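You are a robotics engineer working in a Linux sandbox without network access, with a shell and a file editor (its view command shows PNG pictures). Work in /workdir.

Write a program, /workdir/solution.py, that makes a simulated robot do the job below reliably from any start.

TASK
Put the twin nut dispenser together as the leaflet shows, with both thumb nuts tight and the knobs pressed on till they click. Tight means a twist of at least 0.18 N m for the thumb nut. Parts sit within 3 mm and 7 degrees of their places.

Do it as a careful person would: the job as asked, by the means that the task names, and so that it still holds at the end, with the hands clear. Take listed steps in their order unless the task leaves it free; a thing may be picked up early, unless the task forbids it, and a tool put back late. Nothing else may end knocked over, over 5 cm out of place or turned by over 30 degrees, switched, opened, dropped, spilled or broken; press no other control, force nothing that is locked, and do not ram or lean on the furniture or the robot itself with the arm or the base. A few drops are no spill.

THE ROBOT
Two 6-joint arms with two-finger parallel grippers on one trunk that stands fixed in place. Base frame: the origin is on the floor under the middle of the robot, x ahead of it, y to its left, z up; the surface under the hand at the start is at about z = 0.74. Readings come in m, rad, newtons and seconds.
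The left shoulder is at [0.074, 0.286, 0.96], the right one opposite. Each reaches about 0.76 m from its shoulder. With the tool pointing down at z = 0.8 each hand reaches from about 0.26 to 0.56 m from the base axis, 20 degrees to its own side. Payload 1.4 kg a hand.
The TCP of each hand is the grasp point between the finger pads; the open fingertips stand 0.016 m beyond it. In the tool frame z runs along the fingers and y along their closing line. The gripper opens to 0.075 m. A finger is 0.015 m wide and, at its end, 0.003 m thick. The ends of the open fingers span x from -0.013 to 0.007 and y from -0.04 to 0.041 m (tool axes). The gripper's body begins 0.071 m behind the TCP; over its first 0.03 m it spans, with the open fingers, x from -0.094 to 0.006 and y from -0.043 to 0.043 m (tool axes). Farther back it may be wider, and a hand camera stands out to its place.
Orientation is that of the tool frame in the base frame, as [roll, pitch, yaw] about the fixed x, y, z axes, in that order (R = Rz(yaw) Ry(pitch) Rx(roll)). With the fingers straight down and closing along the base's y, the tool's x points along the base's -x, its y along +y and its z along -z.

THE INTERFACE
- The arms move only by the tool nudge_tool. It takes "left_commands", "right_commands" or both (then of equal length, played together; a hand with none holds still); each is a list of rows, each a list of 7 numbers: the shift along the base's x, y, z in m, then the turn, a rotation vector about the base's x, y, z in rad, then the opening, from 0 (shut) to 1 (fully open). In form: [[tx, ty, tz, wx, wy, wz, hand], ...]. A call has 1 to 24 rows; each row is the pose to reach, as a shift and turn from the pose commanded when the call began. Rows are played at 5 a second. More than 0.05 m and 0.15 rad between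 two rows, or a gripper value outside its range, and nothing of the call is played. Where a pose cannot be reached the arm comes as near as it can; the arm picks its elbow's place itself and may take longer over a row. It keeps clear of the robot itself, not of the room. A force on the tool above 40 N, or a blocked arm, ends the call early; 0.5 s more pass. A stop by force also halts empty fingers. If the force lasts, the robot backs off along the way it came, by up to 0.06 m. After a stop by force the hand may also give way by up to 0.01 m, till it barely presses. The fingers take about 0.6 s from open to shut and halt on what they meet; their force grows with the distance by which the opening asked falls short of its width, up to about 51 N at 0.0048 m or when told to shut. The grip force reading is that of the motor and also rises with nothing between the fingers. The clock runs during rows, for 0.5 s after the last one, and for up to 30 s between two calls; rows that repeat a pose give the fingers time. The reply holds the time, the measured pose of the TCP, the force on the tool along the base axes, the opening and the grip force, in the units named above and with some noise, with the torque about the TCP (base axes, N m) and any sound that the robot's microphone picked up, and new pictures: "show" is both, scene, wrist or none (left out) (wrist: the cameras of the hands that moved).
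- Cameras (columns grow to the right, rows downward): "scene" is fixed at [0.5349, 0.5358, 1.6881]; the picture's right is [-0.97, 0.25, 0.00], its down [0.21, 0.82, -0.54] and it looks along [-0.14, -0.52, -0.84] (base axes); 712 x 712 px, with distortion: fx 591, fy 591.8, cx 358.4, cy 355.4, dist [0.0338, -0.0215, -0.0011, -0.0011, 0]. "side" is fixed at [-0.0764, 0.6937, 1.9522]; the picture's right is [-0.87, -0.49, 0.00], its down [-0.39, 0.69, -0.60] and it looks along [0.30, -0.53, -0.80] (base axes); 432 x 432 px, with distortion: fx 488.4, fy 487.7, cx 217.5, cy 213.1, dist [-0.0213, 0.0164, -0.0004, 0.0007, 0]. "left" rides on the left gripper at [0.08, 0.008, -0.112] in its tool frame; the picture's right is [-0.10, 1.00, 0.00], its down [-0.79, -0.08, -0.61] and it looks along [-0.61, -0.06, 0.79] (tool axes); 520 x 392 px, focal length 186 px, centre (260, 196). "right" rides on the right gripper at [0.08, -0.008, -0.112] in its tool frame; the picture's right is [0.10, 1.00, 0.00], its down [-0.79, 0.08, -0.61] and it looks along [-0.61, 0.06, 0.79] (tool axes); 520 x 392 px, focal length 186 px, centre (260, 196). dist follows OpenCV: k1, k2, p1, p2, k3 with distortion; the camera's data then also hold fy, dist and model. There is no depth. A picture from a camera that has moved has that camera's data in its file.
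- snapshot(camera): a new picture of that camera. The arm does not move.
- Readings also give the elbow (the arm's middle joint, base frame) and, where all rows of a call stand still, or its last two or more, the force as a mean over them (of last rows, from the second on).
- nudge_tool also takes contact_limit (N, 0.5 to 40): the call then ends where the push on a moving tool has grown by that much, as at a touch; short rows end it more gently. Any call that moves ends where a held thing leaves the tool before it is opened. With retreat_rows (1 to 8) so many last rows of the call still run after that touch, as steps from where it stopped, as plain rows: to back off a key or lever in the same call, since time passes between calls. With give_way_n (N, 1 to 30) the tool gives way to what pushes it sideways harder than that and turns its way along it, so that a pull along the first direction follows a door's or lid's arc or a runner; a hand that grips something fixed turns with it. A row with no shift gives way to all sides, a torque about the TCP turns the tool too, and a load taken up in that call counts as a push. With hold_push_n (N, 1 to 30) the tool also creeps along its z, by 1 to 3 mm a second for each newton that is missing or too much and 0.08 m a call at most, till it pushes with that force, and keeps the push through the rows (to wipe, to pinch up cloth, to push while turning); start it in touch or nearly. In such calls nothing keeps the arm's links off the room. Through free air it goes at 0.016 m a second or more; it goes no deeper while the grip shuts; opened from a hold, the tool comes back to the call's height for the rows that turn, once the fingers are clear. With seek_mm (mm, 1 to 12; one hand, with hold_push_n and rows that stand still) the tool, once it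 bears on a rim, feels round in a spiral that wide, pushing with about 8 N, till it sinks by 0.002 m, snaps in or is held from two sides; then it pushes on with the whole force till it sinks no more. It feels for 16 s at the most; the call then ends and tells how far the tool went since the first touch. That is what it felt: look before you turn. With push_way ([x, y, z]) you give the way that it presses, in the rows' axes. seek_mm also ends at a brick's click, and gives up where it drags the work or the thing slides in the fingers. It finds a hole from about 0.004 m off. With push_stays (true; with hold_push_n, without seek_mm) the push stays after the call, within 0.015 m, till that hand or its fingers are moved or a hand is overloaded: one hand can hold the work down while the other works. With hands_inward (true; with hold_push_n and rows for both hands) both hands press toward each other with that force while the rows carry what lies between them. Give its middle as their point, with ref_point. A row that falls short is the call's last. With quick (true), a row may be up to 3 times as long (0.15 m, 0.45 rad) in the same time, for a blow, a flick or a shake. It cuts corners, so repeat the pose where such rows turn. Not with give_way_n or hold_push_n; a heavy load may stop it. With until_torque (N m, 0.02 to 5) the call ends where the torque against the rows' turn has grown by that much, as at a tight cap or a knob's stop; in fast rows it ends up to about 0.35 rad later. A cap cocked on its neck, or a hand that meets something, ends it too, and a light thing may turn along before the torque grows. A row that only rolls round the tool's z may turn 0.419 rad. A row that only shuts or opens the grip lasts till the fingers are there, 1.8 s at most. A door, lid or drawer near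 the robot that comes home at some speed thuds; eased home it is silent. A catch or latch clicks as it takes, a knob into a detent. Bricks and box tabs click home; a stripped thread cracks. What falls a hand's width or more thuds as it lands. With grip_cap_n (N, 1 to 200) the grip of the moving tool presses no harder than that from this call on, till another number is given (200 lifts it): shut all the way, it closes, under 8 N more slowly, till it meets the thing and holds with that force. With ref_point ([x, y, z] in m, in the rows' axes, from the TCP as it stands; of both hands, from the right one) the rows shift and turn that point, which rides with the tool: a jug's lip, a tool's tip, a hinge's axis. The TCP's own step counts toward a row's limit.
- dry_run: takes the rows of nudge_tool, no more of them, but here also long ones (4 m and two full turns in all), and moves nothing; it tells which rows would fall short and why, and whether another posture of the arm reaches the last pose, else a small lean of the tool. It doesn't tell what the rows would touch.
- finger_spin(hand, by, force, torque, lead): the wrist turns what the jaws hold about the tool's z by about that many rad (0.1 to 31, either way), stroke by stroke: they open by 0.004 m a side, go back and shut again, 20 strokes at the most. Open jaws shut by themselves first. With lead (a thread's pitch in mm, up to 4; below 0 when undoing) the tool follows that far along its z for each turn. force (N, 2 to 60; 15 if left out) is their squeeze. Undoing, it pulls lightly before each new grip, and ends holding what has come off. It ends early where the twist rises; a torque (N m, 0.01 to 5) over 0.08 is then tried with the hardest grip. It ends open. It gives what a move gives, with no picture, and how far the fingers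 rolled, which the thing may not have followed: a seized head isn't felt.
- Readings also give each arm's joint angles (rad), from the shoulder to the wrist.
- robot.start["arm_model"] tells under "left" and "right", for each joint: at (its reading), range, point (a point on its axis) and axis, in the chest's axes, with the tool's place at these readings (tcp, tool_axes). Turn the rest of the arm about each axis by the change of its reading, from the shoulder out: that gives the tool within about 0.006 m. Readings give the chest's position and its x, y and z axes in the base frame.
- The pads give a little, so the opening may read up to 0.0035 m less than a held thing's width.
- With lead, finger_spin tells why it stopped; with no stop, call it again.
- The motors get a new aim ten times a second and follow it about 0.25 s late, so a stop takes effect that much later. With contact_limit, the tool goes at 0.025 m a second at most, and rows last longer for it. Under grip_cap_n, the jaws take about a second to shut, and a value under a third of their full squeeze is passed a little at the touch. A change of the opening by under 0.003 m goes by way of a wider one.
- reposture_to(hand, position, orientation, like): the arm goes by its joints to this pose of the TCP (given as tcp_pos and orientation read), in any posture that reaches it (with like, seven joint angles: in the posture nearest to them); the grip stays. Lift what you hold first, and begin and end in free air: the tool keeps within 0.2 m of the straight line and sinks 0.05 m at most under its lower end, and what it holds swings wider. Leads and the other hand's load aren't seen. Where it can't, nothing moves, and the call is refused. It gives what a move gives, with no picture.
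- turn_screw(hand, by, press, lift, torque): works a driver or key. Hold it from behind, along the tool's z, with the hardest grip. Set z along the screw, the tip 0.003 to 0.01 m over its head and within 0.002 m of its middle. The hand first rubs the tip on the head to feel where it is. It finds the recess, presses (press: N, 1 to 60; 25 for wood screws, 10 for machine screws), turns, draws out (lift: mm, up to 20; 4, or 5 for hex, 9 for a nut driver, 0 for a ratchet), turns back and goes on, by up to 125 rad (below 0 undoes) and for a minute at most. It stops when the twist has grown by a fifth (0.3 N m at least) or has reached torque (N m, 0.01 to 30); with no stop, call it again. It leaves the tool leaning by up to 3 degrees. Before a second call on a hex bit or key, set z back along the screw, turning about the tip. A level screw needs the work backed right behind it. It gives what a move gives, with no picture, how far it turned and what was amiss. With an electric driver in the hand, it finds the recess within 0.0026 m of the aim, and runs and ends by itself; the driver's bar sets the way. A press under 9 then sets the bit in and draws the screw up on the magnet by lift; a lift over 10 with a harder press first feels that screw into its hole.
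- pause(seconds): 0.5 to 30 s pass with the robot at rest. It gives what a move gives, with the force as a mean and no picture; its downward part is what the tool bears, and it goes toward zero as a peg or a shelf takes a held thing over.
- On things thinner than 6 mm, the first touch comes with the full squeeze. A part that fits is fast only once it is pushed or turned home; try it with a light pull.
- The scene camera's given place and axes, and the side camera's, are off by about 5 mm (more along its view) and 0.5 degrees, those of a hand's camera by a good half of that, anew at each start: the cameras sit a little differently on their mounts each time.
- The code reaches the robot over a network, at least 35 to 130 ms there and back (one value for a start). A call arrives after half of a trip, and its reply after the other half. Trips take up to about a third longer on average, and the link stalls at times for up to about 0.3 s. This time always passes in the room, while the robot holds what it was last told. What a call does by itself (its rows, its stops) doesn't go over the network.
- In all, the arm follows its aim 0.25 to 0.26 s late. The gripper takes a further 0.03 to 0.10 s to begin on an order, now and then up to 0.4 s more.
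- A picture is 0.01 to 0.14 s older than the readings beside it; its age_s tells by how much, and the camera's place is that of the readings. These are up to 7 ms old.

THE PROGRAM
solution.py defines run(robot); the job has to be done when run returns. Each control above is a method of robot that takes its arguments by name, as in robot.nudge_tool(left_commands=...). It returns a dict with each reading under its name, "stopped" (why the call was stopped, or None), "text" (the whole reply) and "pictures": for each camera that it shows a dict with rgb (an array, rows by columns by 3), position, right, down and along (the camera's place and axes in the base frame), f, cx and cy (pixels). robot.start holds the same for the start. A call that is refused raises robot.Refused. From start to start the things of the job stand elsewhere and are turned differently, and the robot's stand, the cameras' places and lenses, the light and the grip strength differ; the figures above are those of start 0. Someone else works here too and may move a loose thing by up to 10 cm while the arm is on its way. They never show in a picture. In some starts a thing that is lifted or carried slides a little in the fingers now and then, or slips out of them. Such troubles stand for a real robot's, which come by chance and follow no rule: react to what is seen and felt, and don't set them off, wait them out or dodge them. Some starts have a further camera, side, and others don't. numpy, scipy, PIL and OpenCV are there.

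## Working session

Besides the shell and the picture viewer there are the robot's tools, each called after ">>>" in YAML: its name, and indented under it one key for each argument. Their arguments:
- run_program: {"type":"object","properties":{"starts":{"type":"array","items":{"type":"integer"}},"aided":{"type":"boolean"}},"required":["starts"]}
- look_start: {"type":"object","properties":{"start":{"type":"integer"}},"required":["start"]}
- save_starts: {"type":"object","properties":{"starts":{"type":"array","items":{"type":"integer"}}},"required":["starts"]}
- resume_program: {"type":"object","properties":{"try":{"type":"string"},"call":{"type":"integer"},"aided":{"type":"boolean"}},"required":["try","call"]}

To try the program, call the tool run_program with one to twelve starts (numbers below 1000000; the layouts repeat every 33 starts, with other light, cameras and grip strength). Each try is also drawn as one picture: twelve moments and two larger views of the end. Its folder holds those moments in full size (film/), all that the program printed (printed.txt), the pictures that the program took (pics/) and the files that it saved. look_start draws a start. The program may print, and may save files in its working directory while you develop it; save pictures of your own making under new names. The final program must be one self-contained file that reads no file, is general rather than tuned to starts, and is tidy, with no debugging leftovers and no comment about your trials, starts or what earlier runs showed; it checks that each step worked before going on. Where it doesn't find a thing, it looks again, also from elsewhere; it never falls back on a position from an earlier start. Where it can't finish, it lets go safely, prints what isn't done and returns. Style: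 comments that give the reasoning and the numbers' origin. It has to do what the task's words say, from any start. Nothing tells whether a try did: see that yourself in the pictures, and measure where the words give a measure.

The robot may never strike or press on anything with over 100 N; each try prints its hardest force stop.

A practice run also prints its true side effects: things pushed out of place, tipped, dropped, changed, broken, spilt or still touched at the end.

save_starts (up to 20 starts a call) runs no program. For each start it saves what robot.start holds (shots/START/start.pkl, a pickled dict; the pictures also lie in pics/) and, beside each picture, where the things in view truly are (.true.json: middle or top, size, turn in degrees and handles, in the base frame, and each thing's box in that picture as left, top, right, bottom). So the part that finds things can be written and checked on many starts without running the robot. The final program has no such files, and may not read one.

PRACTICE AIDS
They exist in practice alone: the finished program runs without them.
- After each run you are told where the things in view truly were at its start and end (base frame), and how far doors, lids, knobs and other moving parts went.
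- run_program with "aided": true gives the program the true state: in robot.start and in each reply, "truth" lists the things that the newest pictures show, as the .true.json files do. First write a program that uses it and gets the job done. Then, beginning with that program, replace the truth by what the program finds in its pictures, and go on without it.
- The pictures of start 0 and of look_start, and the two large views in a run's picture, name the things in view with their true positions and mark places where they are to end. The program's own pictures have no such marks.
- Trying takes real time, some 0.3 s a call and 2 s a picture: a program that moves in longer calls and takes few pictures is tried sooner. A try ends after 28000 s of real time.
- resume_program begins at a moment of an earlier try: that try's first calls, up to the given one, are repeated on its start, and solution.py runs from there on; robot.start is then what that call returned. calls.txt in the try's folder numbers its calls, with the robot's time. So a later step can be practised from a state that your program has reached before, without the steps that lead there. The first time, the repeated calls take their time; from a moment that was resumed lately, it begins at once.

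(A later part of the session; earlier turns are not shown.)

```bash
cd /workdir && ls && wc -l src/*.py dev/*.py && cat solution.py && nproc && free -m
```

```text
dev
pics
runs
shots
solution.py
src
start0
v
   194 src/10_geom.py
   107 src/20_parts.py
   253 src/25_arm.py
   349 src/30_vision.py
   131 src/35_search.py
   180 src/40_world.py
   252 src/50_plan.py
   177 src/60_motion.py
    94 src/65_eyes.py
   210 src/70_hands.py
   147 src/80_job.py
    23 dev/an.py
    18 dev/armerr.py
    29 dev/armfit.py
    72 dev/ba.py
    88 dev/base.py
    16 dev/colplot.py
    37 dev/colstat.py
    25 dev/core.py
    29 dev/eng.py
    81 dev/ex.py
    52 dev/fingerfit.py
    23 dev/fit1.py
    51 dev/harness.py
    34 dev/kin.py
    10 dev/kp.py
    17 dev/lag.py
     4 dev/lag2.py
    11 dev/lag3.py
    27 dev/looks.py
    13 dev/mk_layouts.py
    48 dev/mock.py
    61 dev/models0.py
    16 dev/mont.py
   176 dev/old_geom.py
   212 dev/old_vision.py
    12 dev/plot.py
   117 dev/refit.py
     8 dev/show.py
     9 dev/t_cls.py
    14 dev/t_est.py
    21 dev/t_find.py
    10 dev/t_leaf.py
    10 dev/t_leaf2.py
     6 dev/t_leaf3.py
    42 dev/t_plan.py
    11 dev/t_plat.py
    18 dev/t_rack.py
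    22 dev/t_survey.py
     8 dev/t_v.py
    20 dev/truth.py
    16 dev/view.py
    14 dev/z.py
  3625 total
import sys; sys.path.insert(0,'/workdir/dev')
from ex import *
def run(robot): main(robot,until=HOUSING)
2
               total        used        free      shared  buff/cache   available
Mem:            3984         354        3503          13         349        3630
Swap:              0           0           0
```

```bash
cd /workdir && cat src/10_geom.py src/20_parts.py
```

```text
import cv2
import numpy as np
from scipy.spatial import KDTree
from scipy.spatial.transform import Rotation

MM = 0.001
DEG = np.pi / 180
EX, EY, EZ = np.eye(3)
TABLE = 0.74
# Materials. VAGUE hides what is behind it but has no edges that could be trusted.
NOTHING, VAGUE, BLACK, ORANGE, METAL, WHITE, BLUE, RED, GREEN, CLEAR, WOOD, YELLOW = range(12)


# ------------------------------------------------------------------ rigid motions

def rot(vector):
    return cv2.Rodrigues(np.asarray(vector, float).reshape(3, 1))[0]


def rotvec(matrix):
    return Rotation.from_matrix(matrix).as_rotvec()


def frame(p=(0, 0, 0), R=None):
    T = np.eye(4)
    T[:3, 3] = p
    if R is not None:
        T[:3, :3] = R
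    return T


def turned(vector):
    return frame(R=rot(vector))


def at(x, y, z):
    return frame(np.array([x, y, z]) * MM)


def planar(x, y, z, yaw):
    return frame((x, y, z), rot(yaw * EZ))


def inverse(T):
    return frame(-T[:3, :3].T @ T[:3, 3], T[:3, :3].T)


def apply(T, points):
    """The points moved by T, which may be a stack of poses."""
    points = np.asarray(points, float)
    shift = T[..., :3, 3] if points.ndim == 1 else T[..., None, :3, 3]
    return points @ np.swapaxes(T[..., :3, :3], -1, -2) + shift


def hinge(axis, angle, place=(0, 0, 0)):
    """Poses at a place, turned about axis 0, 1 or 2 by each of the angles."""
    i, j = (axis + 1) % 3, (axis + 2) % 3
    T = np.tile(frame(place), np.shape(angle) + (1, 1))
    T[..., i, i] = T[..., j, j] = np.cos(angle)
    T[..., j, i] = np.sin(angle)
    T[..., i, j] = -T[..., j, i]
    return T


def adjoint(T):
    """Takes a small step (shift, turn) in T's own axes to the same motion about the outer origin."""
    A = np.kron(np.eye(2), T[:3, :3])
    A[:3, 3:] = np.cross(T[:3, 3], T[:3, :3].T).T
    return A


def stepped(step):
    return frame(step[:3], rot(step[3:]))


def step_of(T):
    return np.r_[T[:3, 3], rotvec(T[:3, :3])]


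def shifted(T, shift):
    return frame(shift) @ T


def nudged(T, step):
    """T shifted by step[:3] and turned about its own origin by step[3:], both in the outer axes."""
    return frame(T[:3, 3] + step[:3], rot(step[3:]) @ T[:3, :3])


def difference(A, B):
    """The step that nudges B onto A."""
    return np.r_[A[:3, 3] - B[:3, 3], rotvec(A[:3, :3] @ B[:3, :3].T)]


def yaw_of(T):
    return np.arctan2(T[1, 0], T[0, 0])


def wrap(angle, period=2 * np.pi):
    return (angle + period / 2) % period - period / 2


def norm(v):
    return float(np.linalg.norm(v))


def ramp(x, zero, one):
    return np.clip((x - zero) / (one - zero), 0, 1)


def spread(shift, turn):
    """Six standard deviations from millimetres and degrees, each one number or three."""
    return np.r_[np.broadcast_to(shift, 3) * MM, np.broadcast_to(turn, 3) * DEG]


# ------------------------------------------------------------------ meshes (given in mm)

def circle(r, z, x=0, y=0, n=24):
    a = (np.arange(n) / n - 1 / 8) * 2 * np.pi
    return np.c_[x + r * np.cos(a), y + r * np.sin(a), np.full(n, z)]


def rectangle(w, d, z, x=0, y=0, n=4):
    corners = np.array([[1, -1], [1, 1], [-1, 1], [-1, -1], [1, -1]]) * [w / 2, d / 2] + [x, y]
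    t = np.arange(n) * 4 / n
    return np.c_[np.interp(t, range(5), corners[:, 0]), np.interp(t, range(5), corners[:, 1]), np.full(n, z)]


def loft(stuff, *rings, tube=False):
    """A solid skinned over rings that run up its outside (and, for a tube, down its inside)."""
    n, m = len(rings[0]), len(rings)
    faces = []
    for k in range(m if tube else m - 1):
        a, b = k * n, (k + 1) % m * n
        for i in range(n):
            j = (i + 1) % n
            faces += [(a + i, a + j, b + j), (a + i, b + j, b + i)]
    if not tube:
        top = (m - 1) * n
        for i in range(1, n - 1):
            faces += [(0, i + 1, i), (top, top + i, top + i + 1)]
    return np.vstack(rings), np.array(faces), stuff


def block(stuff, x0, x1, y0, y1, z0, z1):
    return loft(stuff, *[rectangle(x1 - x0, y1 - y0, z, (x0 + x1) / 2, (y0 + y1) / 2) for z in (z0, z1)])


def lathe(stuff, profile, x=0, n=24, tube=False):
    return loft(stuff, *[circle(r, z, x, n=n) for r, z in profile], tube=tube)


def stack(stuff, profile, x=0, y=0, tube=False):
    return loft(stuff, *[rectangle(w, d, z, x, y) for w, d, z in profile], tube=tube)


def placed(solid, T):
    return apply(T, solid[0]), solid[1], solid[2]


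class Mesh:
    """A union of solids, with the edges that can show in a picture."""

    def __init__(self, *solids):
        starts = np.cumsum([0] + [len(s[0]) for s in solids])
        self.points = np.vstack([s[0] for s in solids]) * MM
        self.faces = np.vstack([s[1] + k for s, k in zip(solids, starts)])
        self.stuff = np.concatenate([np.full(len(s[1]), s[2]) for s in solids])
        a, b, c = self.points[self.faces].transpose(1, 0, 2)
        self.normals = np.cross(b - a, c - a)
        self.normals /= np.linalg.norm(self.normals, axis=1, keepdims=True) + 1e-18
        sides = {}
        for f, (i, j, k) in enumerate(self.faces.tolist()):
            for pair in (i, j), (j, k), (k, i):
                sides.setdefault((min(pair), max(pair)), []).append(f)
        edges = np.array([(*pair, *fs) for pair, fs in sides.items() if len(fs) == 2])
        bend = np.einsum("ij,ij->i", self.normals[edges[:, 2]], self.normals[edges[:, 3]])
        self.edges = edges[bend < 0.9995]
        # Gentler bends are facets of a round surface: they show only as its outline.
        self.sharp = bend[bend < 0.9995] < np.cos(24 * DEG)
        self.low, self.high = self.points.min(0), self.points.max(0)

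    def specks(self, count):
        """Points spread as evenly as can be over the surface, and their materials."""
        random = np.random.default_rng(0)
        corners = self.points[self.faces]
        area = np.linalg.norm(np.cross(corners[:, 1] - corners[:, 0], corners[:, 2] - corners[:, 0]), axis=1)
        area *= np.where(self.stuff == VAGUE, 1e-9, 1)
        faces = random.choice(len(area), 30 * count, p=area / area.sum())
        points = np.einsum("ij,ijk->ik", random.dirichlet((1, 1, 1), len(faces)), corners[faces])
        chosen, apart = [], np.linalg.norm(points - points.mean(0), axis=1) + 1
        for _ in range(count):
            chosen.append(apart.argmax())
            apart = np.minimum(apart, np.linalg.norm(points - points[chosen[-1]], axis=1))
        return points[chosen], self.stuff[faces[chosen]]


# ------------------------------------------------------------------ the kit
# Sizes are in mm, measured by fitting these models to pictures of the kit. Each part's axes are those that it
# has in the finished dispenser, seen from the front: x to the right, y to the back, z up from its underside.

ALONG_Y = turned(-90 * DEG * EX)
STUD, STATION = 118, 48
DECK, POST_TOP, PLATE_TOP, STUD_TOP = 16, 88, 98, 110


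def stand_solids():
    yield stack(BLACK, [(269.5, 112, 3.5), (269.5, 112, DECK - 1.2), (267, 109.5, DECK)], 0, -11.6)
    for s in -1, 1:
        yield stack(ORANGE, [(22, 72, DECK), (22, 52, POST_TOP)], s * STUD)
        yield lathe(METAL, [(3, POST_TOP), (3, STUD_TOP - 1), (2, STUD_TOP)], s * STUD, n=16)
        yield lathe(BLACK, [(27.6, DECK), (27.6, 23), (23.5, 23), (23.5, DECK)], s * STATION, tube=True)
        yield stack(BLACK, [(61, 11, DECK), (61, 11, 26), (57, 7, 26), (57, 7, DECK)], s * STATION, -57, True)


def plate_solids():
    for s in -1, 1:
        yield loft(METAL, *[rectangle(85, 54, z, s * 42.5) for z in (0, 9.8)],
                   *[rectangle(33.2, 33.2, z, s * STATION) for z in (9.8, 0)], tube=True)
        yield loft(METAL, *[rectangle(46, 54, z, s * 108, n=16) for z in (0, 9.8)],
                   *[circle(3.6, z, s * STUD, n=16) for z in (9.8, 0)], tube=True)


def housing_solids():
    yield stack(BLACK, [(27, 27, 0), (31.8, 31.8, 2), (31.8, 31.8, 23), (57.8, 47.8, 23), (57.8, 47.8, 36)])
    yield block(VAGUE, -25, 25, -20, 20, 36, 37)
    # The notched walls, section by section; their top is chamfered on the outside.
    top = [(-28.9, 61.4), (-27.4, 63.3), (-7.7, 63.3), (-6.6, 61.4), (-4.31, 57.2), (-4.3, 45.8)]
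    sections = [np.array([(x, 19.9, 36), (x, 23.9, 36), (x, 23.9, min(z - 0.01, 61.4)), (x, 22.4 if z > 62 else 23.9, z),
                          (x, 19.9, z)]) for x, z in top + [(-x, z) for x, z in top[::-1]]]
    side = [rectangle(w, 39.8, z, 24.9 + w / 2) for w, z in ((4, 36), (4, 61.4), (2.5, 63.3))]
    for T in hinge(2, [0, np.pi]):
        yield placed(loft(BLACK, *sections), T)
        yield placed(loft(BLACK, *side), T)


def wheel_solids():
    """The wheel's origin is on its shaft, in the middle of the vanes."""
    solids = [lathe(WHITE, [(2.8, -44.7), (4.1, -43.2), (4.1, -18.2)], n=16), lathe(WHITE, [(4.1, 18.2), (4.1, 27.2)], n=16),
              lathe(BLUE, [(7.8, -18.2), (7.8, 18.2)], n=16)]
    solids += [placed(block(BLUE, -19.8, 19.8, -1.3, 1.3, -18.2, 18.2), turned(k * 60 * DEG * EZ)) for k in range(3)]
    return [placed(solid, ALONG_Y) for solid in solids]


def hopper_solids():
    yield stack(CLEAR, [(64.8, 54.2, 0), (64.8, 54.2, 7.3), (85.5, 55.3, 39.4), (85.5, 55.3, 103.8)])
    yield stack(WHITE, [(85.8, 55.4, 103.8), (85.8, 55.4, 108.1), (85, 54.6, 108.1), (85, 54.6, 103.8)], tube=True)


def lid_solids(colour):
    yield stack(colour, [(74, 43.6, 0), (78.2, 47.8, 2), (78.2, 47.8, 8.5), (87.5, 56.7, 8.5), (87.5, 56.7, 11.8),
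                         (35, 12.8, 11.8), (35, 12.8, 26.7), (33.4, 11.2, 27.7)])


def ticket_solids(colour):
    yield block(colour, -27.1, 27.1, -1.7, 1.7, 0, 42)
    yield block(YELLOW, 1.2, 23.7, -1.75, 0, 15.5, 37.2)


def leaflet_solids():
    """An A3 sheet that leans back by 30 degrees, and the foot that it stands on."""
    yield placed(block(WHITE, -210, 210, 0, 3, 0, 298), hinge(0, -30 * DEG, (0, 0, 2)))
    yield block(VAGUE, -210, 210, 10, 190, 0, 3)
    yield stack(VAGUE, [(300, 170, 3), (300, 10, 200)], 0, 125)


class Kind:
    """A part's shape, and the boxes (x0, x1, y0, y1, z0, z1) that the robot keeps clear of.

    period is the turn about z after which it looks the same (0: it is round); rest is the height of its origin
    where it is laid out."""

    def __init__(self, name, solids, boxes=None, period=360, rest=0):
        self.name, self.solids, self.period, self.rest = name, list(solids), period * DEG, rest * MM
        self.mesh = Mesh(*self.solids)
        self.boxes = np.array(boxes).reshape(-1, 3, 2) * MM if boxes else np.c_[self.mesh.low, self.mesh.high][None]
        self.middle = (self.mesh.low + self.mesh.high) / 2
        self.radius = norm(self.mesh.high - self.mesh.low) / 2
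        self.specks, self.speck_stuff = self.mesh.specks(48)


STAND = Kind("stand", stand_solids(), [
    (-135, 135, -68, 45, 0, 16), (-78, 78, -63, 28, 16, 26), (107, 129, -36, 36, 16, 52), (-129, -107, -36, 36, 16, 52),
    (107, 129, -31, 31, 52, 88), (-129, -107, -31, 31, 52, 88), (115, 121, -3, 3, 88, 110), (-121, -115, -3, 3, 88, 110)])
PLATE = Kind("bridge plate", plate_solids(), period=180)
CUP = Kind("cup", [lathe(WHITE, [(21.3, 0), (26.8, 42), (24.7, 42), (20, 4)], n=32)], period=0)
NUT = Kind("thumb nut", [lathe(BLACK, [(12.8, 5.4), (12.8, 15.4), (3.2, 15.9), (3.2, 5.4)], tube=True),
                         lathe(WOOD, [(6.9, 0), (6.9, 5.4)], n=16)], period=0)
HOUSING = Kind("housing", housing_solids(), [
    (-15, 15, -15, 15, 0, 23), (-29, 29, -24, 24, 23, 40), (-29, -25, -24, 24, 40, 63), (25, 29, -24, 24, 40, 63),
    (-29, 29, -24, -20, 40, 63), (-29, 29, 20, 24, 40, 63)], 180)
WHEEL = Kind("paddle wheel", wheel_solids(), [(-20, 20, -19, 19, -18, 18), (-4, 4, -45, 27, -4, 4)], rest=17.8)
KNOB = Kind("knob", [lathe(ORANGE, [(15, 0), (15, 12.1), (13.3, 12.6), (13.3, 17.1), (12.6, 18)])], period=0)
HOPPER = Kind("hopper", hopper_solids(),
              [(-33, 33, -28, 28, 0, 10), (-38, 38, -28, 28, 10, 24), (-43, 43, -28, 28, 24, 108)], 180)
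LID_BOXES = [(-38, 38, -23, 23, 0, 8), (-44, 44, -28.5, 28.5, 8, 12), (-17, 17, -6, 6, 12, 27)]
RED_LID = Kind("red lid", lid_solids(RED), LID_BOXES, 180)
GREEN_LID = Kind("green lid", lid_solids(GREEN), LID_BOXES, 180)
RED_TICKET = Kind("red ticket", ticket_solids(RED))
GREEN_TICKET = Kind("green ticket", ticket_solids(GREEN))
RACK = Kind("ticket rack", [block(VAGUE, -77, 77, -18, -3, 0, 18), block(VAGUE, -77, 77, 3, 18, 0, 18)])
LEAFLET = Kind("leaflet", leaflet_solids(), [(-210, 210, 0.577 * z, 190, z, z + 26) for z in range(0, 260, 26)])
```

```bash
cd /workdir && cat src/25_arm.py src/30_vision.py
```

```text
# ------------------------------------------------------------------ what is known, and how well

class Node:
    """Something with a pose that the pictures can correct. Its errors fill one slot of the shared covariance."""

    slot, trust = slice(0, 0), 1.0

    def motion(self):
        """How the node moves (about the base's origin) with each of the estimated errors."""
        J = self.parent.motion() if self.parent else np.zeros((6, Belief.SIZE))
        J[:, self.slot] += adjoint(self.pose())[:, :self.slot.stop - self.slot.start]
        return J

    def __init__(self, local, parent=None):
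        self.local, self.parent = local, parent

    def pose(self):
        return self.parent.pose() @ self.local if self.parent else self.local

    def correct(self, step):
        self.local = self.local @ stepped(step)

    def root(self):
        return self.parent.root() if self.parent else self


class Body(Node):
    """A thing on the table. trust tells how well the latest pictures bore it out; at 0 its place is not known."""

    def __init__(self, kind, local, parent=None):
        super().__init__(local, parent)
        self.kind, self.trust = kind, 0.0

    def middle(self):
        return apply(self.pose(), self.kind.middle)

    def shape(self):
        return self.kind.mesh, self.pose()


class Belief:
    """One Kalman filter over the arms' errors, the cameras' mounts and the parts' poses."""

    SIZE = 2 * 21 + 6 * (4 + 20)

    def __init__(self):
        self.P = np.zeros((self.SIZE, self.SIZE))
        self.nodes = []

    def add(self, node, sd):
        start = self.nodes[-1].slot.stop if self.nodes else 0
        node.slot = slice(start, start + len(sd))
        self.nodes.append(node)
        self.loosen(node, sd)
        return node

    def forget(self, node, sd, about=None):
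        self.P[node.slot], self.P[:, node.slot] = 0, 0
        self.loosen(node, sd, about)

    def loosen(self, node, sd, about=None):
        """Adds doubt: sd is given in the node's own axes, or in those of the pose about."""
        root = np.diag(sd) if about is None else adjoint(inverse(node.pose()) @ about) * sd
        self.P[node.slot, node.slot] += root @ root.T

    def correct(self, change):
        for node in self.nodes:
            node.correct(change[node.slot])

    def attach(self, body, parent, pose):
        """From now on the body, at this pose, moves with this parent (None: the table)."""
        F = np.eye(self.SIZE)
        F[body.slot] = adjoint(inverse(pose)) @ (body.motion() - (parent.motion() if parent else 0))
        self.P = F @ self.P @ F.T
        body.parent, body.local = parent, inverse(parent.pose()) @ pose if parent else pose

    def impose(self, body, pose, sd, about):
        """Takes in that the body has this pose on its parent; sd is infinite where that is not known."""
        rows = adjoint(inverse(about) @ body.pose()) / sd[:, None]
        miss = step_of(inverse(about) @ pose @ inverse(body.pose()) @ about) / sd
        H = np.zeros_like(self.P)
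        H[body.slot, body.slot] = rows.T @ rows
        self.P = self.narrowed(H)
        self.correct(self.P[:, body.slot] @ rows.T @ miss)

    def narrowed(self, information):
        P = np.linalg.solve(np.eye(self.SIZE) + self.P @ information, self.P)
        return (P + P.T) / 2


# ------------------------------------------------------------------ the arms
# Lengths and joint ranges are those of robot.start["arm_model"]; the left arm mirrors the right.

LIMITS = np.array([[-2.583, 3.019], [-1.536, 2.059], [0.035, 3.054], [-1.536, 1.536], [0.035, 3.107], [-2.059, 2.059]])
UPPER, FORE, CRANK, WRIST = 0.264, 0.245, 0.06, 0.074
DOWN = turned(np.pi * EY)
FLANGE = at(-44, 0, -166.3) @ DOWN
OPEN = 0.075
# Measured on this robot, joint by joint: how far the command has to lead (rad) before friction lets the joint
# follow, how far from its aim the joint then comes to rest, and its torque (N m) for each rad that it trails.
BAND = np.array([7, 17, 12, 12, 10, 8]) * 1e-3
SCATTER = np.array([2.5, 4, 6, 3, 2.5, 2]) * 1e-3
STIFFNESS = np.array([80, 80, 80, 10, 10, 10])
# A finger as the hand's camera shows it, in mm: z, x of its far edge, y of its inner and outer face.
FIN = [(-66, -85, 3.5, 26.5), (-50, -63, 3, 24), (-25, -42, 2, 14.3), (-12, -29, 1, 7.7), (-4, -21, 0.3, 6.2),
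       (6, -13, 0.1, 4.1), (14.4, -4, 0, 2.5)]
FINGERS = [Kind("finger", [loft(BLACK, *[rectangle(6.2 - x, y1 - y0, z, (6.2 + x) / 2, s * (y0 + y1) / 2)
                                         for z, x, y0, y1 in FIN]),
                           block(VAGUE, -96, 9, *sorted((0, s * 32)), -82, -62)]) for s in (1, -1)]
# Boxes round the upper arm, forearm, wrist and hand, to tell what they hide in a picture.
HIDING = {1: Mesh(block(VAGUE, -50, 50, -55, 55, -50, 310)), 2: Mesh(block(VAGUE, -50, 290, -48, 48, -20, 110)),
          3: Mesh(block(VAGUE, -50, 105, -50, 50, -115, 45)),
          5: Mesh(block(VAGUE, -96, 10, -48, 48, -108, -66), block(VAGUE, -84, -4, -40, 40, -175, -100))}
CAMERA_CASE = Mesh(block(VAGUE, 0, 102, -26, 26, -145, -92))
# Balls (x, y, z, radius) that fill the same links and one finger, to keep them clear of the room.
BALLS = {
    1: [(0, 0, z, 50) for z in (0, 90, 180, 264)],
    2: [(x, 0, 60, 42) for x in (60, 120, 180, 245)],
    3: [(0, 0, -50, 42), (62, 0, -74, 42)],
    5: [(x, y, -87, 17) for x in (-10, -44, -78) for y in (-28, 0, 28)]
    + [(-44, 0, -122, 36), (-44, 0, -160, 36), (84, 0, -117, 22), (50, 0, -125, 12), (20, 0, -130, 12)]}
FIN_BALLS = np.array([(x, (y0 + y1) / 2, z, (y1 - y0) / 2) for z, far, y0, y1 in [*FIN, (-38, -53, 2.5, 19)]
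                      for x in np.linspace(far + (y1 - y0) / 2, 6.2 - (y1 - y0) / 2, 3)]) * MM
# The robot's own deck, pole and the arms' feet, in the base frame.
TRUNK = np.array([(-150, 160, -470, 470, 740, 830), (-100, 0, -50, 50, 830, 1700),
                  (15, 105, 255, 345, 830, 930), (15, 105, -345, -255, 830, 930)])
TRUNK_SHAPE = Mesh(*[block(VAGUE, *box) for box in TRUNK]), np.eye(4)


def links(side, q):
    """Frames of the six links for joint angles q (or a stack of them); the last is the tool's."""
    q = np.moveaxis(q, -1, 0)
    frames = [hinge(2, side * q[0], (0.06, -0.3 * side, 0.96))]
    for joint in (hinge(1, q[1], (0.02, 0, 0)), hinge(1, q[2] - np.pi / 2, (0, 0, UPPER)),
                  hinge(1, q[3] - np.pi / 2, (FORE, 0, CRANK)), hinge(0, side * (np.pi / 2 - q[4]), (0, 0, -WRIST)),
                  hinge(2, -side * q[5]) @ FLANGE):
        frames.append(frames[-1] @ joint)
    return frames


def angles(side, T):
    """Joint angles for tool poses T, and the length that the arm has to spare (below 0: out of reach)."""
    T = T @ inverse(FLANGE)
    x, y, z = np.moveaxis(T[..., :3, 3] - (0.06, -0.3 * side, 0.96), -1, 0)
    azimuth = np.arctan2(y, x)
    T = hinge(2, -azimuth) @ T
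    pitch, lean = np.arctan2(T[..., 0, 2], T[..., 2, 2]), -np.arcsin(np.clip(T[..., 1, 2], -1, 1))
    T = hinge(0, -lean) @ hinge(1, -pitch) @ T
    out, up = np.hypot(x, y) + WRIST * np.sin(pitch) - 0.02, z + WRIST * np.cos(pitch)
    far, fore = np.hypot(out, up), np.hypot(FORE, CRANK)
    shoulder = np.arctan2(out, up) - np.arccos(np.clip((UPPER ** 2 + far ** 2 - fore ** 2) / (2 * UPPER * far), -1, 1))
    elbow = np.arccos(np.clip((far ** 2 - UPPER ** 2 - fore ** 2) / (2 * UPPER * fore), -1, 1)) + np.arctan2(CRANK, FORE)
    q = [side * azimuth, shoulder, elbow, wrap(pitch - shoulder - elbow + np.pi), np.pi / 2 - side * lean,
         -side * np.arctan2(T[..., 1, 0], T[..., 0, 0])]
    return np.stack(q, -1), UPPER + fore - far


def levers(q):
    """How strongly the arm's weight bends the shoulder, elbow and wrist."""
    fore = q[..., 1] + q[..., 2] - np.pi / 2
    hand = -0.12 * np.sin(fore + q[..., 3] - np.pi / 2)
    reach = FORE * np.cos(fore) + CRANK * np.sin(fore)
    zero = np.zeros_like(hand)
    return np.stack([zero, UPPER * np.sin(q[..., 1]) + 0.6 * reach + 0.3 * hand, reach + 0.6 * hand, hand, zero, zero], -1)


class Arm(Node):
    """Where an arm truly is for its readings: its foot, its joints' zeros and their bending are estimated,
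    and a last small error at the tool (the wobble) that fades as the arm moves on."""

    PRIOR = np.r_[spread(10, 0.8), np.array([2, 2, 2, 3.5, 2.5, 2.5]) * DEG, [0.06] * 3, np.zeros(6)]
    WOBBLE = spread(0.9, 0.3)

    def __init__(self, name, reply):
        self.name, self.side = name, 1 if name == "right" else -1
        self.parent = self.held = self.grip = None
        self.foot = np.array([0.06, -0.3 * self.side, 0.96])
        self.errors = np.zeros(21)
        self.read(reply)
        self.command, self.opening = self.q.copy(), min(self.width, OPEN)
        # How far each joint hangs off its command and how far friction makes it trail, with their covariance.
        self.sag, self.band = np.zeros(6), BAND.copy()
        self.doubt = [np.eye(2) * (0.2 * band) ** 2 for band in BAND]

    def read(self, reply):
        self.told = frame(reply[self.name + "_tcp_pos"],
                          Rotation.from_euler("xyz", reply[self.name + "_orientation"]).as_matrix())
        # The tool's pose is given with more digits than the joints' angles are.
        self.q = angles(self.side, self.told)[0]
        self.width = reply[self.name + "_width"]

    def holds(self):
        return self.width > 0.4 * self.grip.width

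    def correct(self, step):
        self.errors = self.errors + step

    def base(self):
        return shifted(stepped(self.errors[:6]), self.foot) @ frame(-self.foot)

    def bent(self, q):
        return self.errors[6:12] + levers(q) * np.r_[0, self.errors[12:15], 0, 0]

    def frames(self, q):
        base = self.base()
        frames = [base @ link for link in links(self.side, q + self.bent(q))]
        return frames[:5] + [frames[5] @ stepped(self.errors[15:])]

    def tool(self, q):
        return self.frames(q)[5]

    def pose(self):
        return self.tool(self.q)

    def solve(self, T):
        """The readings at which the tool truly is at T, and the reach to spare."""
        true, spare = angles(self.side, inverse(self.base()) @ T @ inverse(stepped(self.errors[15:])))
        return true - self.bent(true - self.bent(true)), spare

    def screws(self, q):
        """The motion about the base's origin for a turn of each joint."""
        frames = self.frames(q)
        frames[5] = frames[5] @ inverse(FLANGE)
        signs = self.side, 1, 1, 1, -self.side, -self.side
        return np.array([s * adjoint(T)[:, 3 + axis] for T, axis, s in zip(frames, (2, 1, 1, 1, 0, 2), signs)]).T

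    def steering(self, pose):
        """How a pose that rides on the tool moves, in its own axes, for a turn of each joint."""
        return adjoint(inverse(pose)) @ self.screws(self.q)

    def motion(self):
        screws = self.screws(self.q)
        J = np.zeros((6, Belief.SIZE))
        J[:, self.slot] = np.c_[adjoint(frame(self.foot)), screws, (screws * levers(self.q))[:, 1:4], adjoint(self.pose())]
        return J

    def fingers(self):
        return [Body(kind, frame(s * self.width / 2 * EY), self) for kind, s in zip(FINGERS, (1, -1))]

    def shapes(self, own_camera):
        frames = self.frames(self.q)
        return ([(mesh, frames[k]) for k, mesh in HIDING.items()] + [finger.shape() for finger in self.fingers()]
                + [(CAMERA_CASE, frames[5])] * (not own_camera))

    def balls(self, q, width):
        """Centres and radii of the balls that fill the arm; the fingers' come last."""
        frames = self.frames(q)
        groups = [(frames[k], np.array(balls) * MM) for k, balls in BALLS.items()]
        groups += [(frames[5], (FIN_BALLS + (0, width / 2, 0, 0)) * (1, s, 1, 1)) for s in (1, -1)]
        return (np.concatenate([apply(T, balls[:, :3]) for T, balls in groups], -2),
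                np.concatenate([balls[:, 3] for _, balls in groups]))


# ------------------------------------------------------------------ pictures

class View:
    """One picture, freed of lens distortion, with the camera's pose T (x right, y down, z along)."""

    def __init__(self, picture):
        rgb = np.ascontiguousarray(picture["rgb"])
        self.f, self.c = float(picture["f"]), np.array([picture["cx"], picture["cy"]], float) - 0.5
        if "dist" in picture:
            K = np.array([[self.f, 0, self.c[0]], [0, self.f, self.c[1]], [0, 0, 1]])
            given = K.copy()
            given[1, 1] = picture["fy"]
            maps = cv2.initUndistortRectifyMap(given, np.array(picture["dist"], float), None, K,
                                               rgb.shape[1::-1], cv2.CV_32FC1)
            rgb = cv2.remap(rgb, *maps, cv2.INTER_CUBIC, borderMode=cv2.BORDER_REPLICATE)
        self.rgb = rgb
        self.size = np.array(rgb.shape[1::-1])
        u, _, vt = np.linalg.svd(np.array([picture["right"], picture["down"], picture["along"]]).T)
        self.T = frame(picture["position"], u @ vt)
        # The power lifts the weak edges of the black parts.
        self.tone = cv2.GaussianBlur(255 * (rgb.astype(np.float32) / 255) ** 0.8, (0, 0), 0.6)
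        self.camera, self.blockers, self.looks, self.distances, self.near = None, [], {}, None, {}

    def pixels(self, local):
        return local[..., :2] / np.maximum(local[..., 2:], 1e-4) * self.f + self.c

    def project(self, points):
        return self.pixels(apply(inverse(self.T), points))

    def rays(self, pixels):
        return np.c_[(pixels - self.c) / self.f, np.ones(len(pixels))]

    def at_height(self, pixels, z):
        way = self.rays(np.atleast_2d(pixels)) @ self.T[:3, :3].T
        return self.T[:3, 3] + way * ((z - self.T[2, 3]) / np.minimum(way[:, 2], -1e-3))[:, None]

    def inside(self, pixels, margin=2):
        return np.all((pixels > margin) & (pixels < self.size - 1 - margin), axis=-1)

    def wood_colour(self):
        """The table's colour in this picture, or None if too little of it shows."""
        grid = np.mgrid[0:self.size[0]:4, 0:self.size[1]:4].reshape(2, -1).T
        x, y, _ = self.at_height(grid, TABLE).T
        colours = self.rgb[grid[:, 1], grid[:, 0]].astype(float)
        r, g, b = colours.T
        wood = (x > 0.25) & (x < 0.7) & (abs(y) < 0.8) & (r > 1.16 * b) & (r > 0.97 * g) & (r < 1.25 * g) & (b > 55)
        return np.median(colours[wood], 0) if wood.sum() > 500 else None

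    def table(self):
        """The table's extent (x0, x1, y0, y1), as far as this picture shows it."""
        x, y = np.mgrid[0.1:1.1:0.005, -1.1:1.1:0.005]
        pixels = self.project(np.stack([x, y, np.full_like(x, TABLE)], -1))
        wood = cv2.morphologyEx(np.uint8((read(self.looks[WOOD], pixels) > 0.5) & self.inside(pixels)),
                                cv2.MORPH_OPEN, np.ones((7, 7))) > 0
        x, y = x[wood.sum(1) > 12, 0], y[0, wood.sum(0) > 12]
        return np.array([x[0], x[-1], y[0], y[-1]])

    def classify(self, wood):
        """How much each pixel looks like each material. Measuring against the table's colour takes out
< truncated lines 315-339 >
...* xy, xx - yy), np.sqrt(xx + yy)
            edges = cv2.Canny((size * np.cos(angle)).astype(np.int16), (size * np.sin(angle)).astype(np.int16),
                              30, 50, L2gradient=True) > 0
            self.distances = []
            for k in range(8):
                free = np.ones(edges.shape, np.uint8)
                free[edges] = abs(wrap(angle[edges] - k * np.pi / 8, np.pi)) > 0.3
                self.distances.append(np.minimum(cv2.distanceTransform(free, cv2.DIST_L2, 3) * 8, 255).astype(np.uint8))
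        if sigma not in self.near:
            table = np.exp(-0.5 * (np.arange(256) / 8 / sigma) ** 2).astype(np.float32)
            maps = [cv2.LUT(d, table) for d in self.distances]
            self.near[sigma] = np.array([m - 0.7 * cv2.blur(m, (31, 31)) for m in maps])
        return self.near[sigma]


def read(image, pixels):
    """Bilinear lookup at pixels of shape (rows, columns, 2)."""
    return cv2.remap(image, pixels.astype(np.float32), None, cv2.INTER_LINEAR, borderMode=cv2.BORDER_REPLICATE)


def cast(view, shapes, pixels, through=CLEAR):
    """Depth, normal and material of the nearest surface behind each pixel, and which shape it is."""
    rays = view.rays(pixels).astype(np.float32)
    near = np.zeros(len(rays), np.float32)
    normals, stuff, owner = np.zeros((len(rays), 3)), np.full(len(rays), NOTHING), np.full(len(rays), -1)
    to_camera = inverse(view.T)
    for index, (mesh, T) in enumerate(shapes):
        T = to_camera @ T
        points = apply(T, mesh.points)
        chosen = np.arange(len(rays))
        if points[:, 2].min() > 0.005:
            spots = view.pixels(points)
            chosen = np.flatnonzero(np.all((pixels >= spots.min(0)) & (pixels <= spots.max(0)), axis=1))
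        if not len(chosen) or points[:, 2].max() < 0.005:
            continue
        a, b, c = points[mesh.faces].transpose(1, 0, 2)
        spans = np.cross(b, c), np.cross(c, a), np.cross(a, b)
        volume = np.einsum("ij,ij->i", a, spans[0])
        front = np.flatnonzero((volume < -1e-15) & (mesh.stuff != through))
        if not len(front):
            continue
        # A ray's weights on a triangle's corners are all positive where it hits; they sum to 1 / depth.
        w = [rays[chosen] @ (span[front] / volume[front, None]).T.astype(np.float32) for span in spans]
        nearness = (w[0] + w[1] + w[2]) * (np.minimum(np.minimum(w[0], w[1]), w[2]) > -1e-4)
        face = nearness.argmax(1)
        nearness = nearness[np.arange(len(face)), face]
        nearer = nearness > near[chosen]
        chosen, face = chosen[nearer], front[face[nearer]]
        near[chosen], owner[chosen] = nearness[nearer], index
        normals[chosen], stuff[chosen] = mesh.normals[face] @ T[:3, :3].T, mesh.stuff[face]
    return 1 / np.maximum(near, 0.01), normals, stuff, owner


class Outline:
    """Points along the edges of one shape that a view should show, past the other shapes."""

    def __init__(self, view, mesh, pose, others=(), spacing=2.5):
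        T = inverse(view.T) @ pose
        points = apply(T, mesh.points)
        a, b = points[mesh.edges[:, 0]], points[mesh.edges[:, 1]]
        facing = np.einsum("ikj,ij->ik", mesh.normals[mesh.edges[:, 2:]] @ T[:3, :3].T, a) < 0
        clear = mesh.stuff[mesh.edges[:, 2]] == CLEAR
        shown = (facing[:, 0] != facing[:, 1]) | (mesh.sharp & (facing[:, 0] | clear))
        shown = np.flatnonzero(shown & (np.minimum(a[:, 2], b[:, 2]) > 0.004))
        length = np.minimum(np.linalg.norm(view.pixels(a[shown]) - view.pixels(b[shown]), axis=1), 600)
        count = np.maximum(np.round(length / spacing), length > 0.8).astype(int)
        edge = np.repeat(shown, count)
        t = (np.arange(len(edge)) - np.repeat(np.cumsum(count) - count, count) + 0.5) / np.repeat(count, count)
        t = t * a[edge, 2] / (t * a[edge, 2] + (1 - t) * b[edge, 2])
        start, end = mesh.points[mesh.edges[edge, 0]], mesh.points[mesh.edges[edge, 1]]
        self.own = start + t[:, None] * (end - start)
        self.way = (end - start) / np.linalg.norm(end - start, axis=1, keepdims=True)
        self.length, self.clear = np.repeat(length / np.maximum(count, 1), count), clear[edge]
        self.update(view, pose)
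        self.keep(view.inside(self.pixel))
        # Look just beside each point: the edge shows if nothing is in front and its two sides differ.
        beside = np.vstack([self.pixel - 0.4 * self.normal, self.pixel + 0.4 * self.normal])
        depth, normal, stuff, owner = cast(view, [(mesh, pose), *others, *view.blockers], beside)
        depth, normal, owner = depth.reshape(2, -1), normal.reshape(2, -1, 3), owner.reshape(2, -1)
        self.sides = stuff.reshape(2, -1).T
        z = self.local[:, 2]
        slack = 0.3 * MM + 2.0 * z / view.f
        free = (depth.min(0) > z - 2.5 * slack) & (depth.max(0) > z - slack) & np.all(self.sides != VAGUE, axis=1)
        hit = view.rays(beside).reshape(2, -1, 3) * depth[..., None]
        differ = (((normal[0] * normal[1]).sum(1) < 0.93) | (abs(((hit[0] - hit[1]) * normal[0]).sum(1)) > MM)
                  | (self.sides[:, 0] != self.sides[:, 1]) | self.clear)
        # On the shape's rim: +1 where the normal points out of it, -1 where it points in.
        self.outward = (owner[0] == 0).astype(float) - (owner[1] == 0)
        self.plain = (self.sides[:, 0] != self.sides[:, 1]) | self.clear
        self.keep(free & differ)

    def keep(self, chosen):
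        for name, value in vars(self).items():
            setattr(self, name, value[chosen])

    def update(self, view, pose):
        self.world = apply(pose, self.own)
        self.local = apply(inverse(view.T), self.world)
        self.pixel = view.pixels(self.local)
        way = self.way @ pose[:3, :3].T @ view.T[:3, :3]
        tangent = way[:, :2] * self.local[:, 2:] - self.local[:, :2] * way[:, 2:]
        self.normal = tangent[:, ::-1] * [-1, 1] / (np.linalg.norm(tangent, axis=1, keepdims=True) + 1e-12)

    def gradient(self, view, pivot):
        """How far each point moves along its normal, in pixels, for a rigid step about the pivot."""
        x, z = self.local[:, :2], self.local[:, 2:]
        G = np.c_[self.normal, -(self.normal * x).sum(1, keepdims=True) / z] * view.f / z @ view.T[:3, :3].T
        return np.c_[G, np.cross(self.world - pivot, G)]

    def match(self, view, sigma):
        """How far along its normal each point's edge is in the picture, and the belief in that."""
        reach = np.ceil(2.5 * sigma)
        s = np.arange(-reach - 2, reach + 2.01, 0.5)
        line = self.pixel[:, None] + s[:, None] * self.normal[:, None]
        along = (self.normal[:, ::-1] * [-1, 1])[:, None]
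        colour = sum(read(view.tone, line + k * along) for k in (-1, 0, 1)) / 3
        step = colour[:, 4:-2] - colour[:, 2:-4]
        grey = step.mean(2, keepdims=True)
        strength = np.sqrt(grey[..., 0] ** 2 + 2 * ((step - grey) ** 2).sum(2))
        left, mid, right = strength[:, :-2], strength[:, 1:-1], strength[:, 2:]
        place = s[4:-4] + 0.25 * np.clip((right - left) / np.maximum(2 * mid - left - right, 1e-6), -1, 1)
        quality = (mid > left) * (mid >= right) * mid ** 2 / (mid ** 2 + 7.0 ** 2) * (1 + np.minimum(mid, 60) / 60) / 2
        # The colours beside a step should be those of the model, and black is darker than what lies beside it.
        for stuff in set(self.sides.ravel()) - {NOTHING}:
            look = read(view.looks[stuff], line)
            for side, beside in enumerate((look[:, 1:-7], look[:, 7:-1])):
                quality *= np.where(self.sides[:, side, None] == stuff, 0.3 + 0.7 * ramp(beside, 0, 0.6), 1)
        lighter = np.diff((self.sides != BLACK).astype(int), axis=1)
        quality *= np.where(lighter * grey[:, 1:-1, 0] < -0.3 * mid, 0.1, 1)
        weight = quality * np.exp(-0.5 * (place / sigma) ** 2)
        total = weight.sum(1)
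        return (weight * place).sum(1) / (total + 1e-9), total / (total + 0.08)

    def support(self, view):
        """The share of the outline that the picture shows."""
        shift, belief = self.match(view, 1.0)
        return np.average(ramp(belief, 0.2, 0.7) * (abs(shift) < 1.2), weights=self.length * self.plain)

    def rate(self, view, steps, pivot, sigma):
        """How well the points sit on the picture's edges after each rigid step about the pivot."""
        pick = slice(None, None, 1 + len(self.length) // 120)
        to_camera = view.T[:3, :3].T
        turns = (to_camera @ Rotation.from_rotvec(steps[:, 3:]).as_matrix()).astype(np.float32)
        local = (self.world[pick] - pivot).astype(np.float32) @ turns.transpose(0, 2, 1)
        local += ((pivot + steps[:, :3] - view.T[:3, 3]) @ to_camera.T)[:, None]
        pixel = np.clip(np.rint(view.pixels(local)), 0, view.size - 1).astype(int)
        direction = np.rint(np.arctan2(self.normal[pick, 1], self.normal[pick, 0]) / (np.pi / 8)).astype(int) % 8
        weight = (self.length * np.where(self.clear, 0.5, np.where(self.plain, 1, 0.4)))[pick] * pick.step
        return view.nearness(sigma)[direction, pixel[..., 1], pixel[..., 0]] @ weight


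def anneal(score, covariance, sigmas, count=360):
    """Particle search, coarse to fine, for the step that scores best among those that the covariance allows."""
    values, vectors = np.linalg.eigh(covariance)
    root = vectors * np.sqrt(np.maximum(values, 0))
    random = np.random.default_rng(0)
    z = random.standard_normal((3 * count, len(root)))
    z[0] = 0
    stride = 0.5
    for sigma in np.repeat(sigmas, 2):
        value = score(z @ root.T, sigma) - 1.5 * (z ** 2).sum(1)
        best = z[np.argsort(-value)[:count // 12]]
        z = np.repeat(best, 12, axis=0)
        z = np.vstack([best, z + stride * random.standard_normal(z.shape) * random.random((len(z), 1))])
        stride *= 0.75
    return best[0] @ root.T


class Fit:
    """Brings the belief into line with one picture. Afterwards, support[body] is the share of
    the body's outline that the picture shows, for those bodies of which a length (pixels) should be in view."""

    GOOD = 0.5

    def __init__(self, belief, view, bodies, others):
        self.belief, self.view, self.camera = belief, view, view.camera
        self.bodies, self.everything = bodies, [*bodies, *others]
        self.change, self.P = np.zeros(Belief.SIZE), belief.P
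        self.trace()
        self.search()
        self.refine((2, 1.4))
        self.trace()
        self.support = {body: outline.support(view) for body, outline in self.outlines.items()}
        self.length = {body: outline.length[outline.plain].sum() for body, outline in self.outlines.items()}
        for body in [b for b in self.outlines if self.support[b] < self.GOOD]:
            del self.outlines[body]
        self.refine((1.2, 1))
        belief.P = self.P

    def trace(self):
        self.view.T = self.camera.pose()
        shapes = {body: body.shape() for body in self.everything}
        self.outlines = {}
        for body in self.bodies:
            outline = Outline(self.view, *shapes[body], [shape for b, shape in shapes.items() if b is not body])
            if outline.length[outline.plain].sum() > 25:
                self.outlines[body] = outline

    def relative(self, body, pivot):
        """The body's motion against the camera, about the pivot."""
        return adjoint(frame(-pivot)) @ (body.motion() - self.camera.motion())

    def blur(self, body, P):
        """The doubt about where the body's outline is in the picture, in pixels."""
        G = self.outlines[body].gradient(self.view, np.zeros(3)) @ self.relative(body, np.zeros(3))
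        return np.sqrt(((G @ P) * G).sum(1).mean())

    def search(self):
        """Where the doubt is too wide for the edges to be followed, searches: first for the camera
        (with all that it does not carry), then for each body that is still in doubt."""
        view, found = self.view, {}
        apart = [b for b in self.outlines if b.root() is not self.camera.root()]
        if apart and min(self.blur(b, self.P) for b in apart) > 1.5:
            pivot = view.T[:3, 3]
            spreads = [J @ self.P @ J.T for J in (self.relative(b, pivot) for b in apart)]
            step = anneal(lambda s, sigma: sum(self.outlines[b].rate(view, s, pivot, sigma) for b in apart),
                          min(spreads, key=np.trace), (6, 4, 2.5))
            for body in apart:
                shift = self.outlines[body].gradient(view, pivot) @ step
                found[body] = self.evidence(body, shift, np.ones(len(shift)), 3.0)
            self.solve(found.values())
            self.trace()
        for body in sorted(self.outlines, key=lambda b: -self.outlines[b].length.sum()):
            blur = self.blur(body, self.P)
            if blur > 1.5:
                outline, pivot = self.outlines[body], body.middle()
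                J = self.relative(body, pivot)
                step = anneal(lambda s, sigma: outline.rate(view, s, pivot, sigma), J @ self.P @ J.T,
                              (6, 4, 2.5, 1.5) if blur > 4 else (2.5, 1.5), 180)
                shift = outline.gradient(view, pivot) @ step
                found[body] = self.evidence(body, shift, np.ones(len(shift)), 1.5)
                self.solve(found.values())

    def evidence(self, body, shift, weight, slack):
        """What shifts of the body's outline say about the errors, as an information matrix and vector.

        Neighbouring points err together, so a floor is set under the doubt: slack pixels for the
        whole outline, and as much for its swelling, which blur and sharpening bring about."""
        outline, pivot = self.outlines[body], body.middle()
        G = np.c_[outline.gradient(self.view, pivot), outline.outward]
        weight = weight * outline.length / 2
        H, g = G.T @ (G * weight[:, None]), G.T @ (weight * shift)
        H[6, 6] += 1 / (1.5 * slack) ** 2
        H, g = H[:6, :6] - np.outer(H[:6, 6], H[6, :6]) / H[6, 6], g[:6] - H[:6, 6] * g[6] / H[6, 6]
        pixel = slack * norm(pivot - self.view.T[:3, 3]) / self.view.f + 0.1 * MM
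        floor = np.repeat([pixel, pixel / body.kind.radius], 3) ** 2
        damp = np.linalg.inv(np.eye(6) + H * floor)
        J = self.relative(body, pivot)
        information = J.T @ damp @ H @ J
        return information, J.T @ damp @ g + information @ self.change

    def solve(self, evidence):
        self.P = self.belief.narrowed(sum((H for H, _ in evidence), np.zeros_like(self.P)))
        change = self.P @ sum((g for _, g in evidence), np.zeros(Belief.SIZE))
        self.belief.correct(change - self.change)
        self.change = change
        self.view.T = self.camera.pose()
        for body, outline in self.outlines.items():
            outline.update(self.view, body.pose())

    def refine(self, sigmas):
        for sigma in sigmas:
            self.solve([self.evidence(body, *outline.match(self.view, sigma), 0.2)
                        for body, outline in self.outlines.items()])
```

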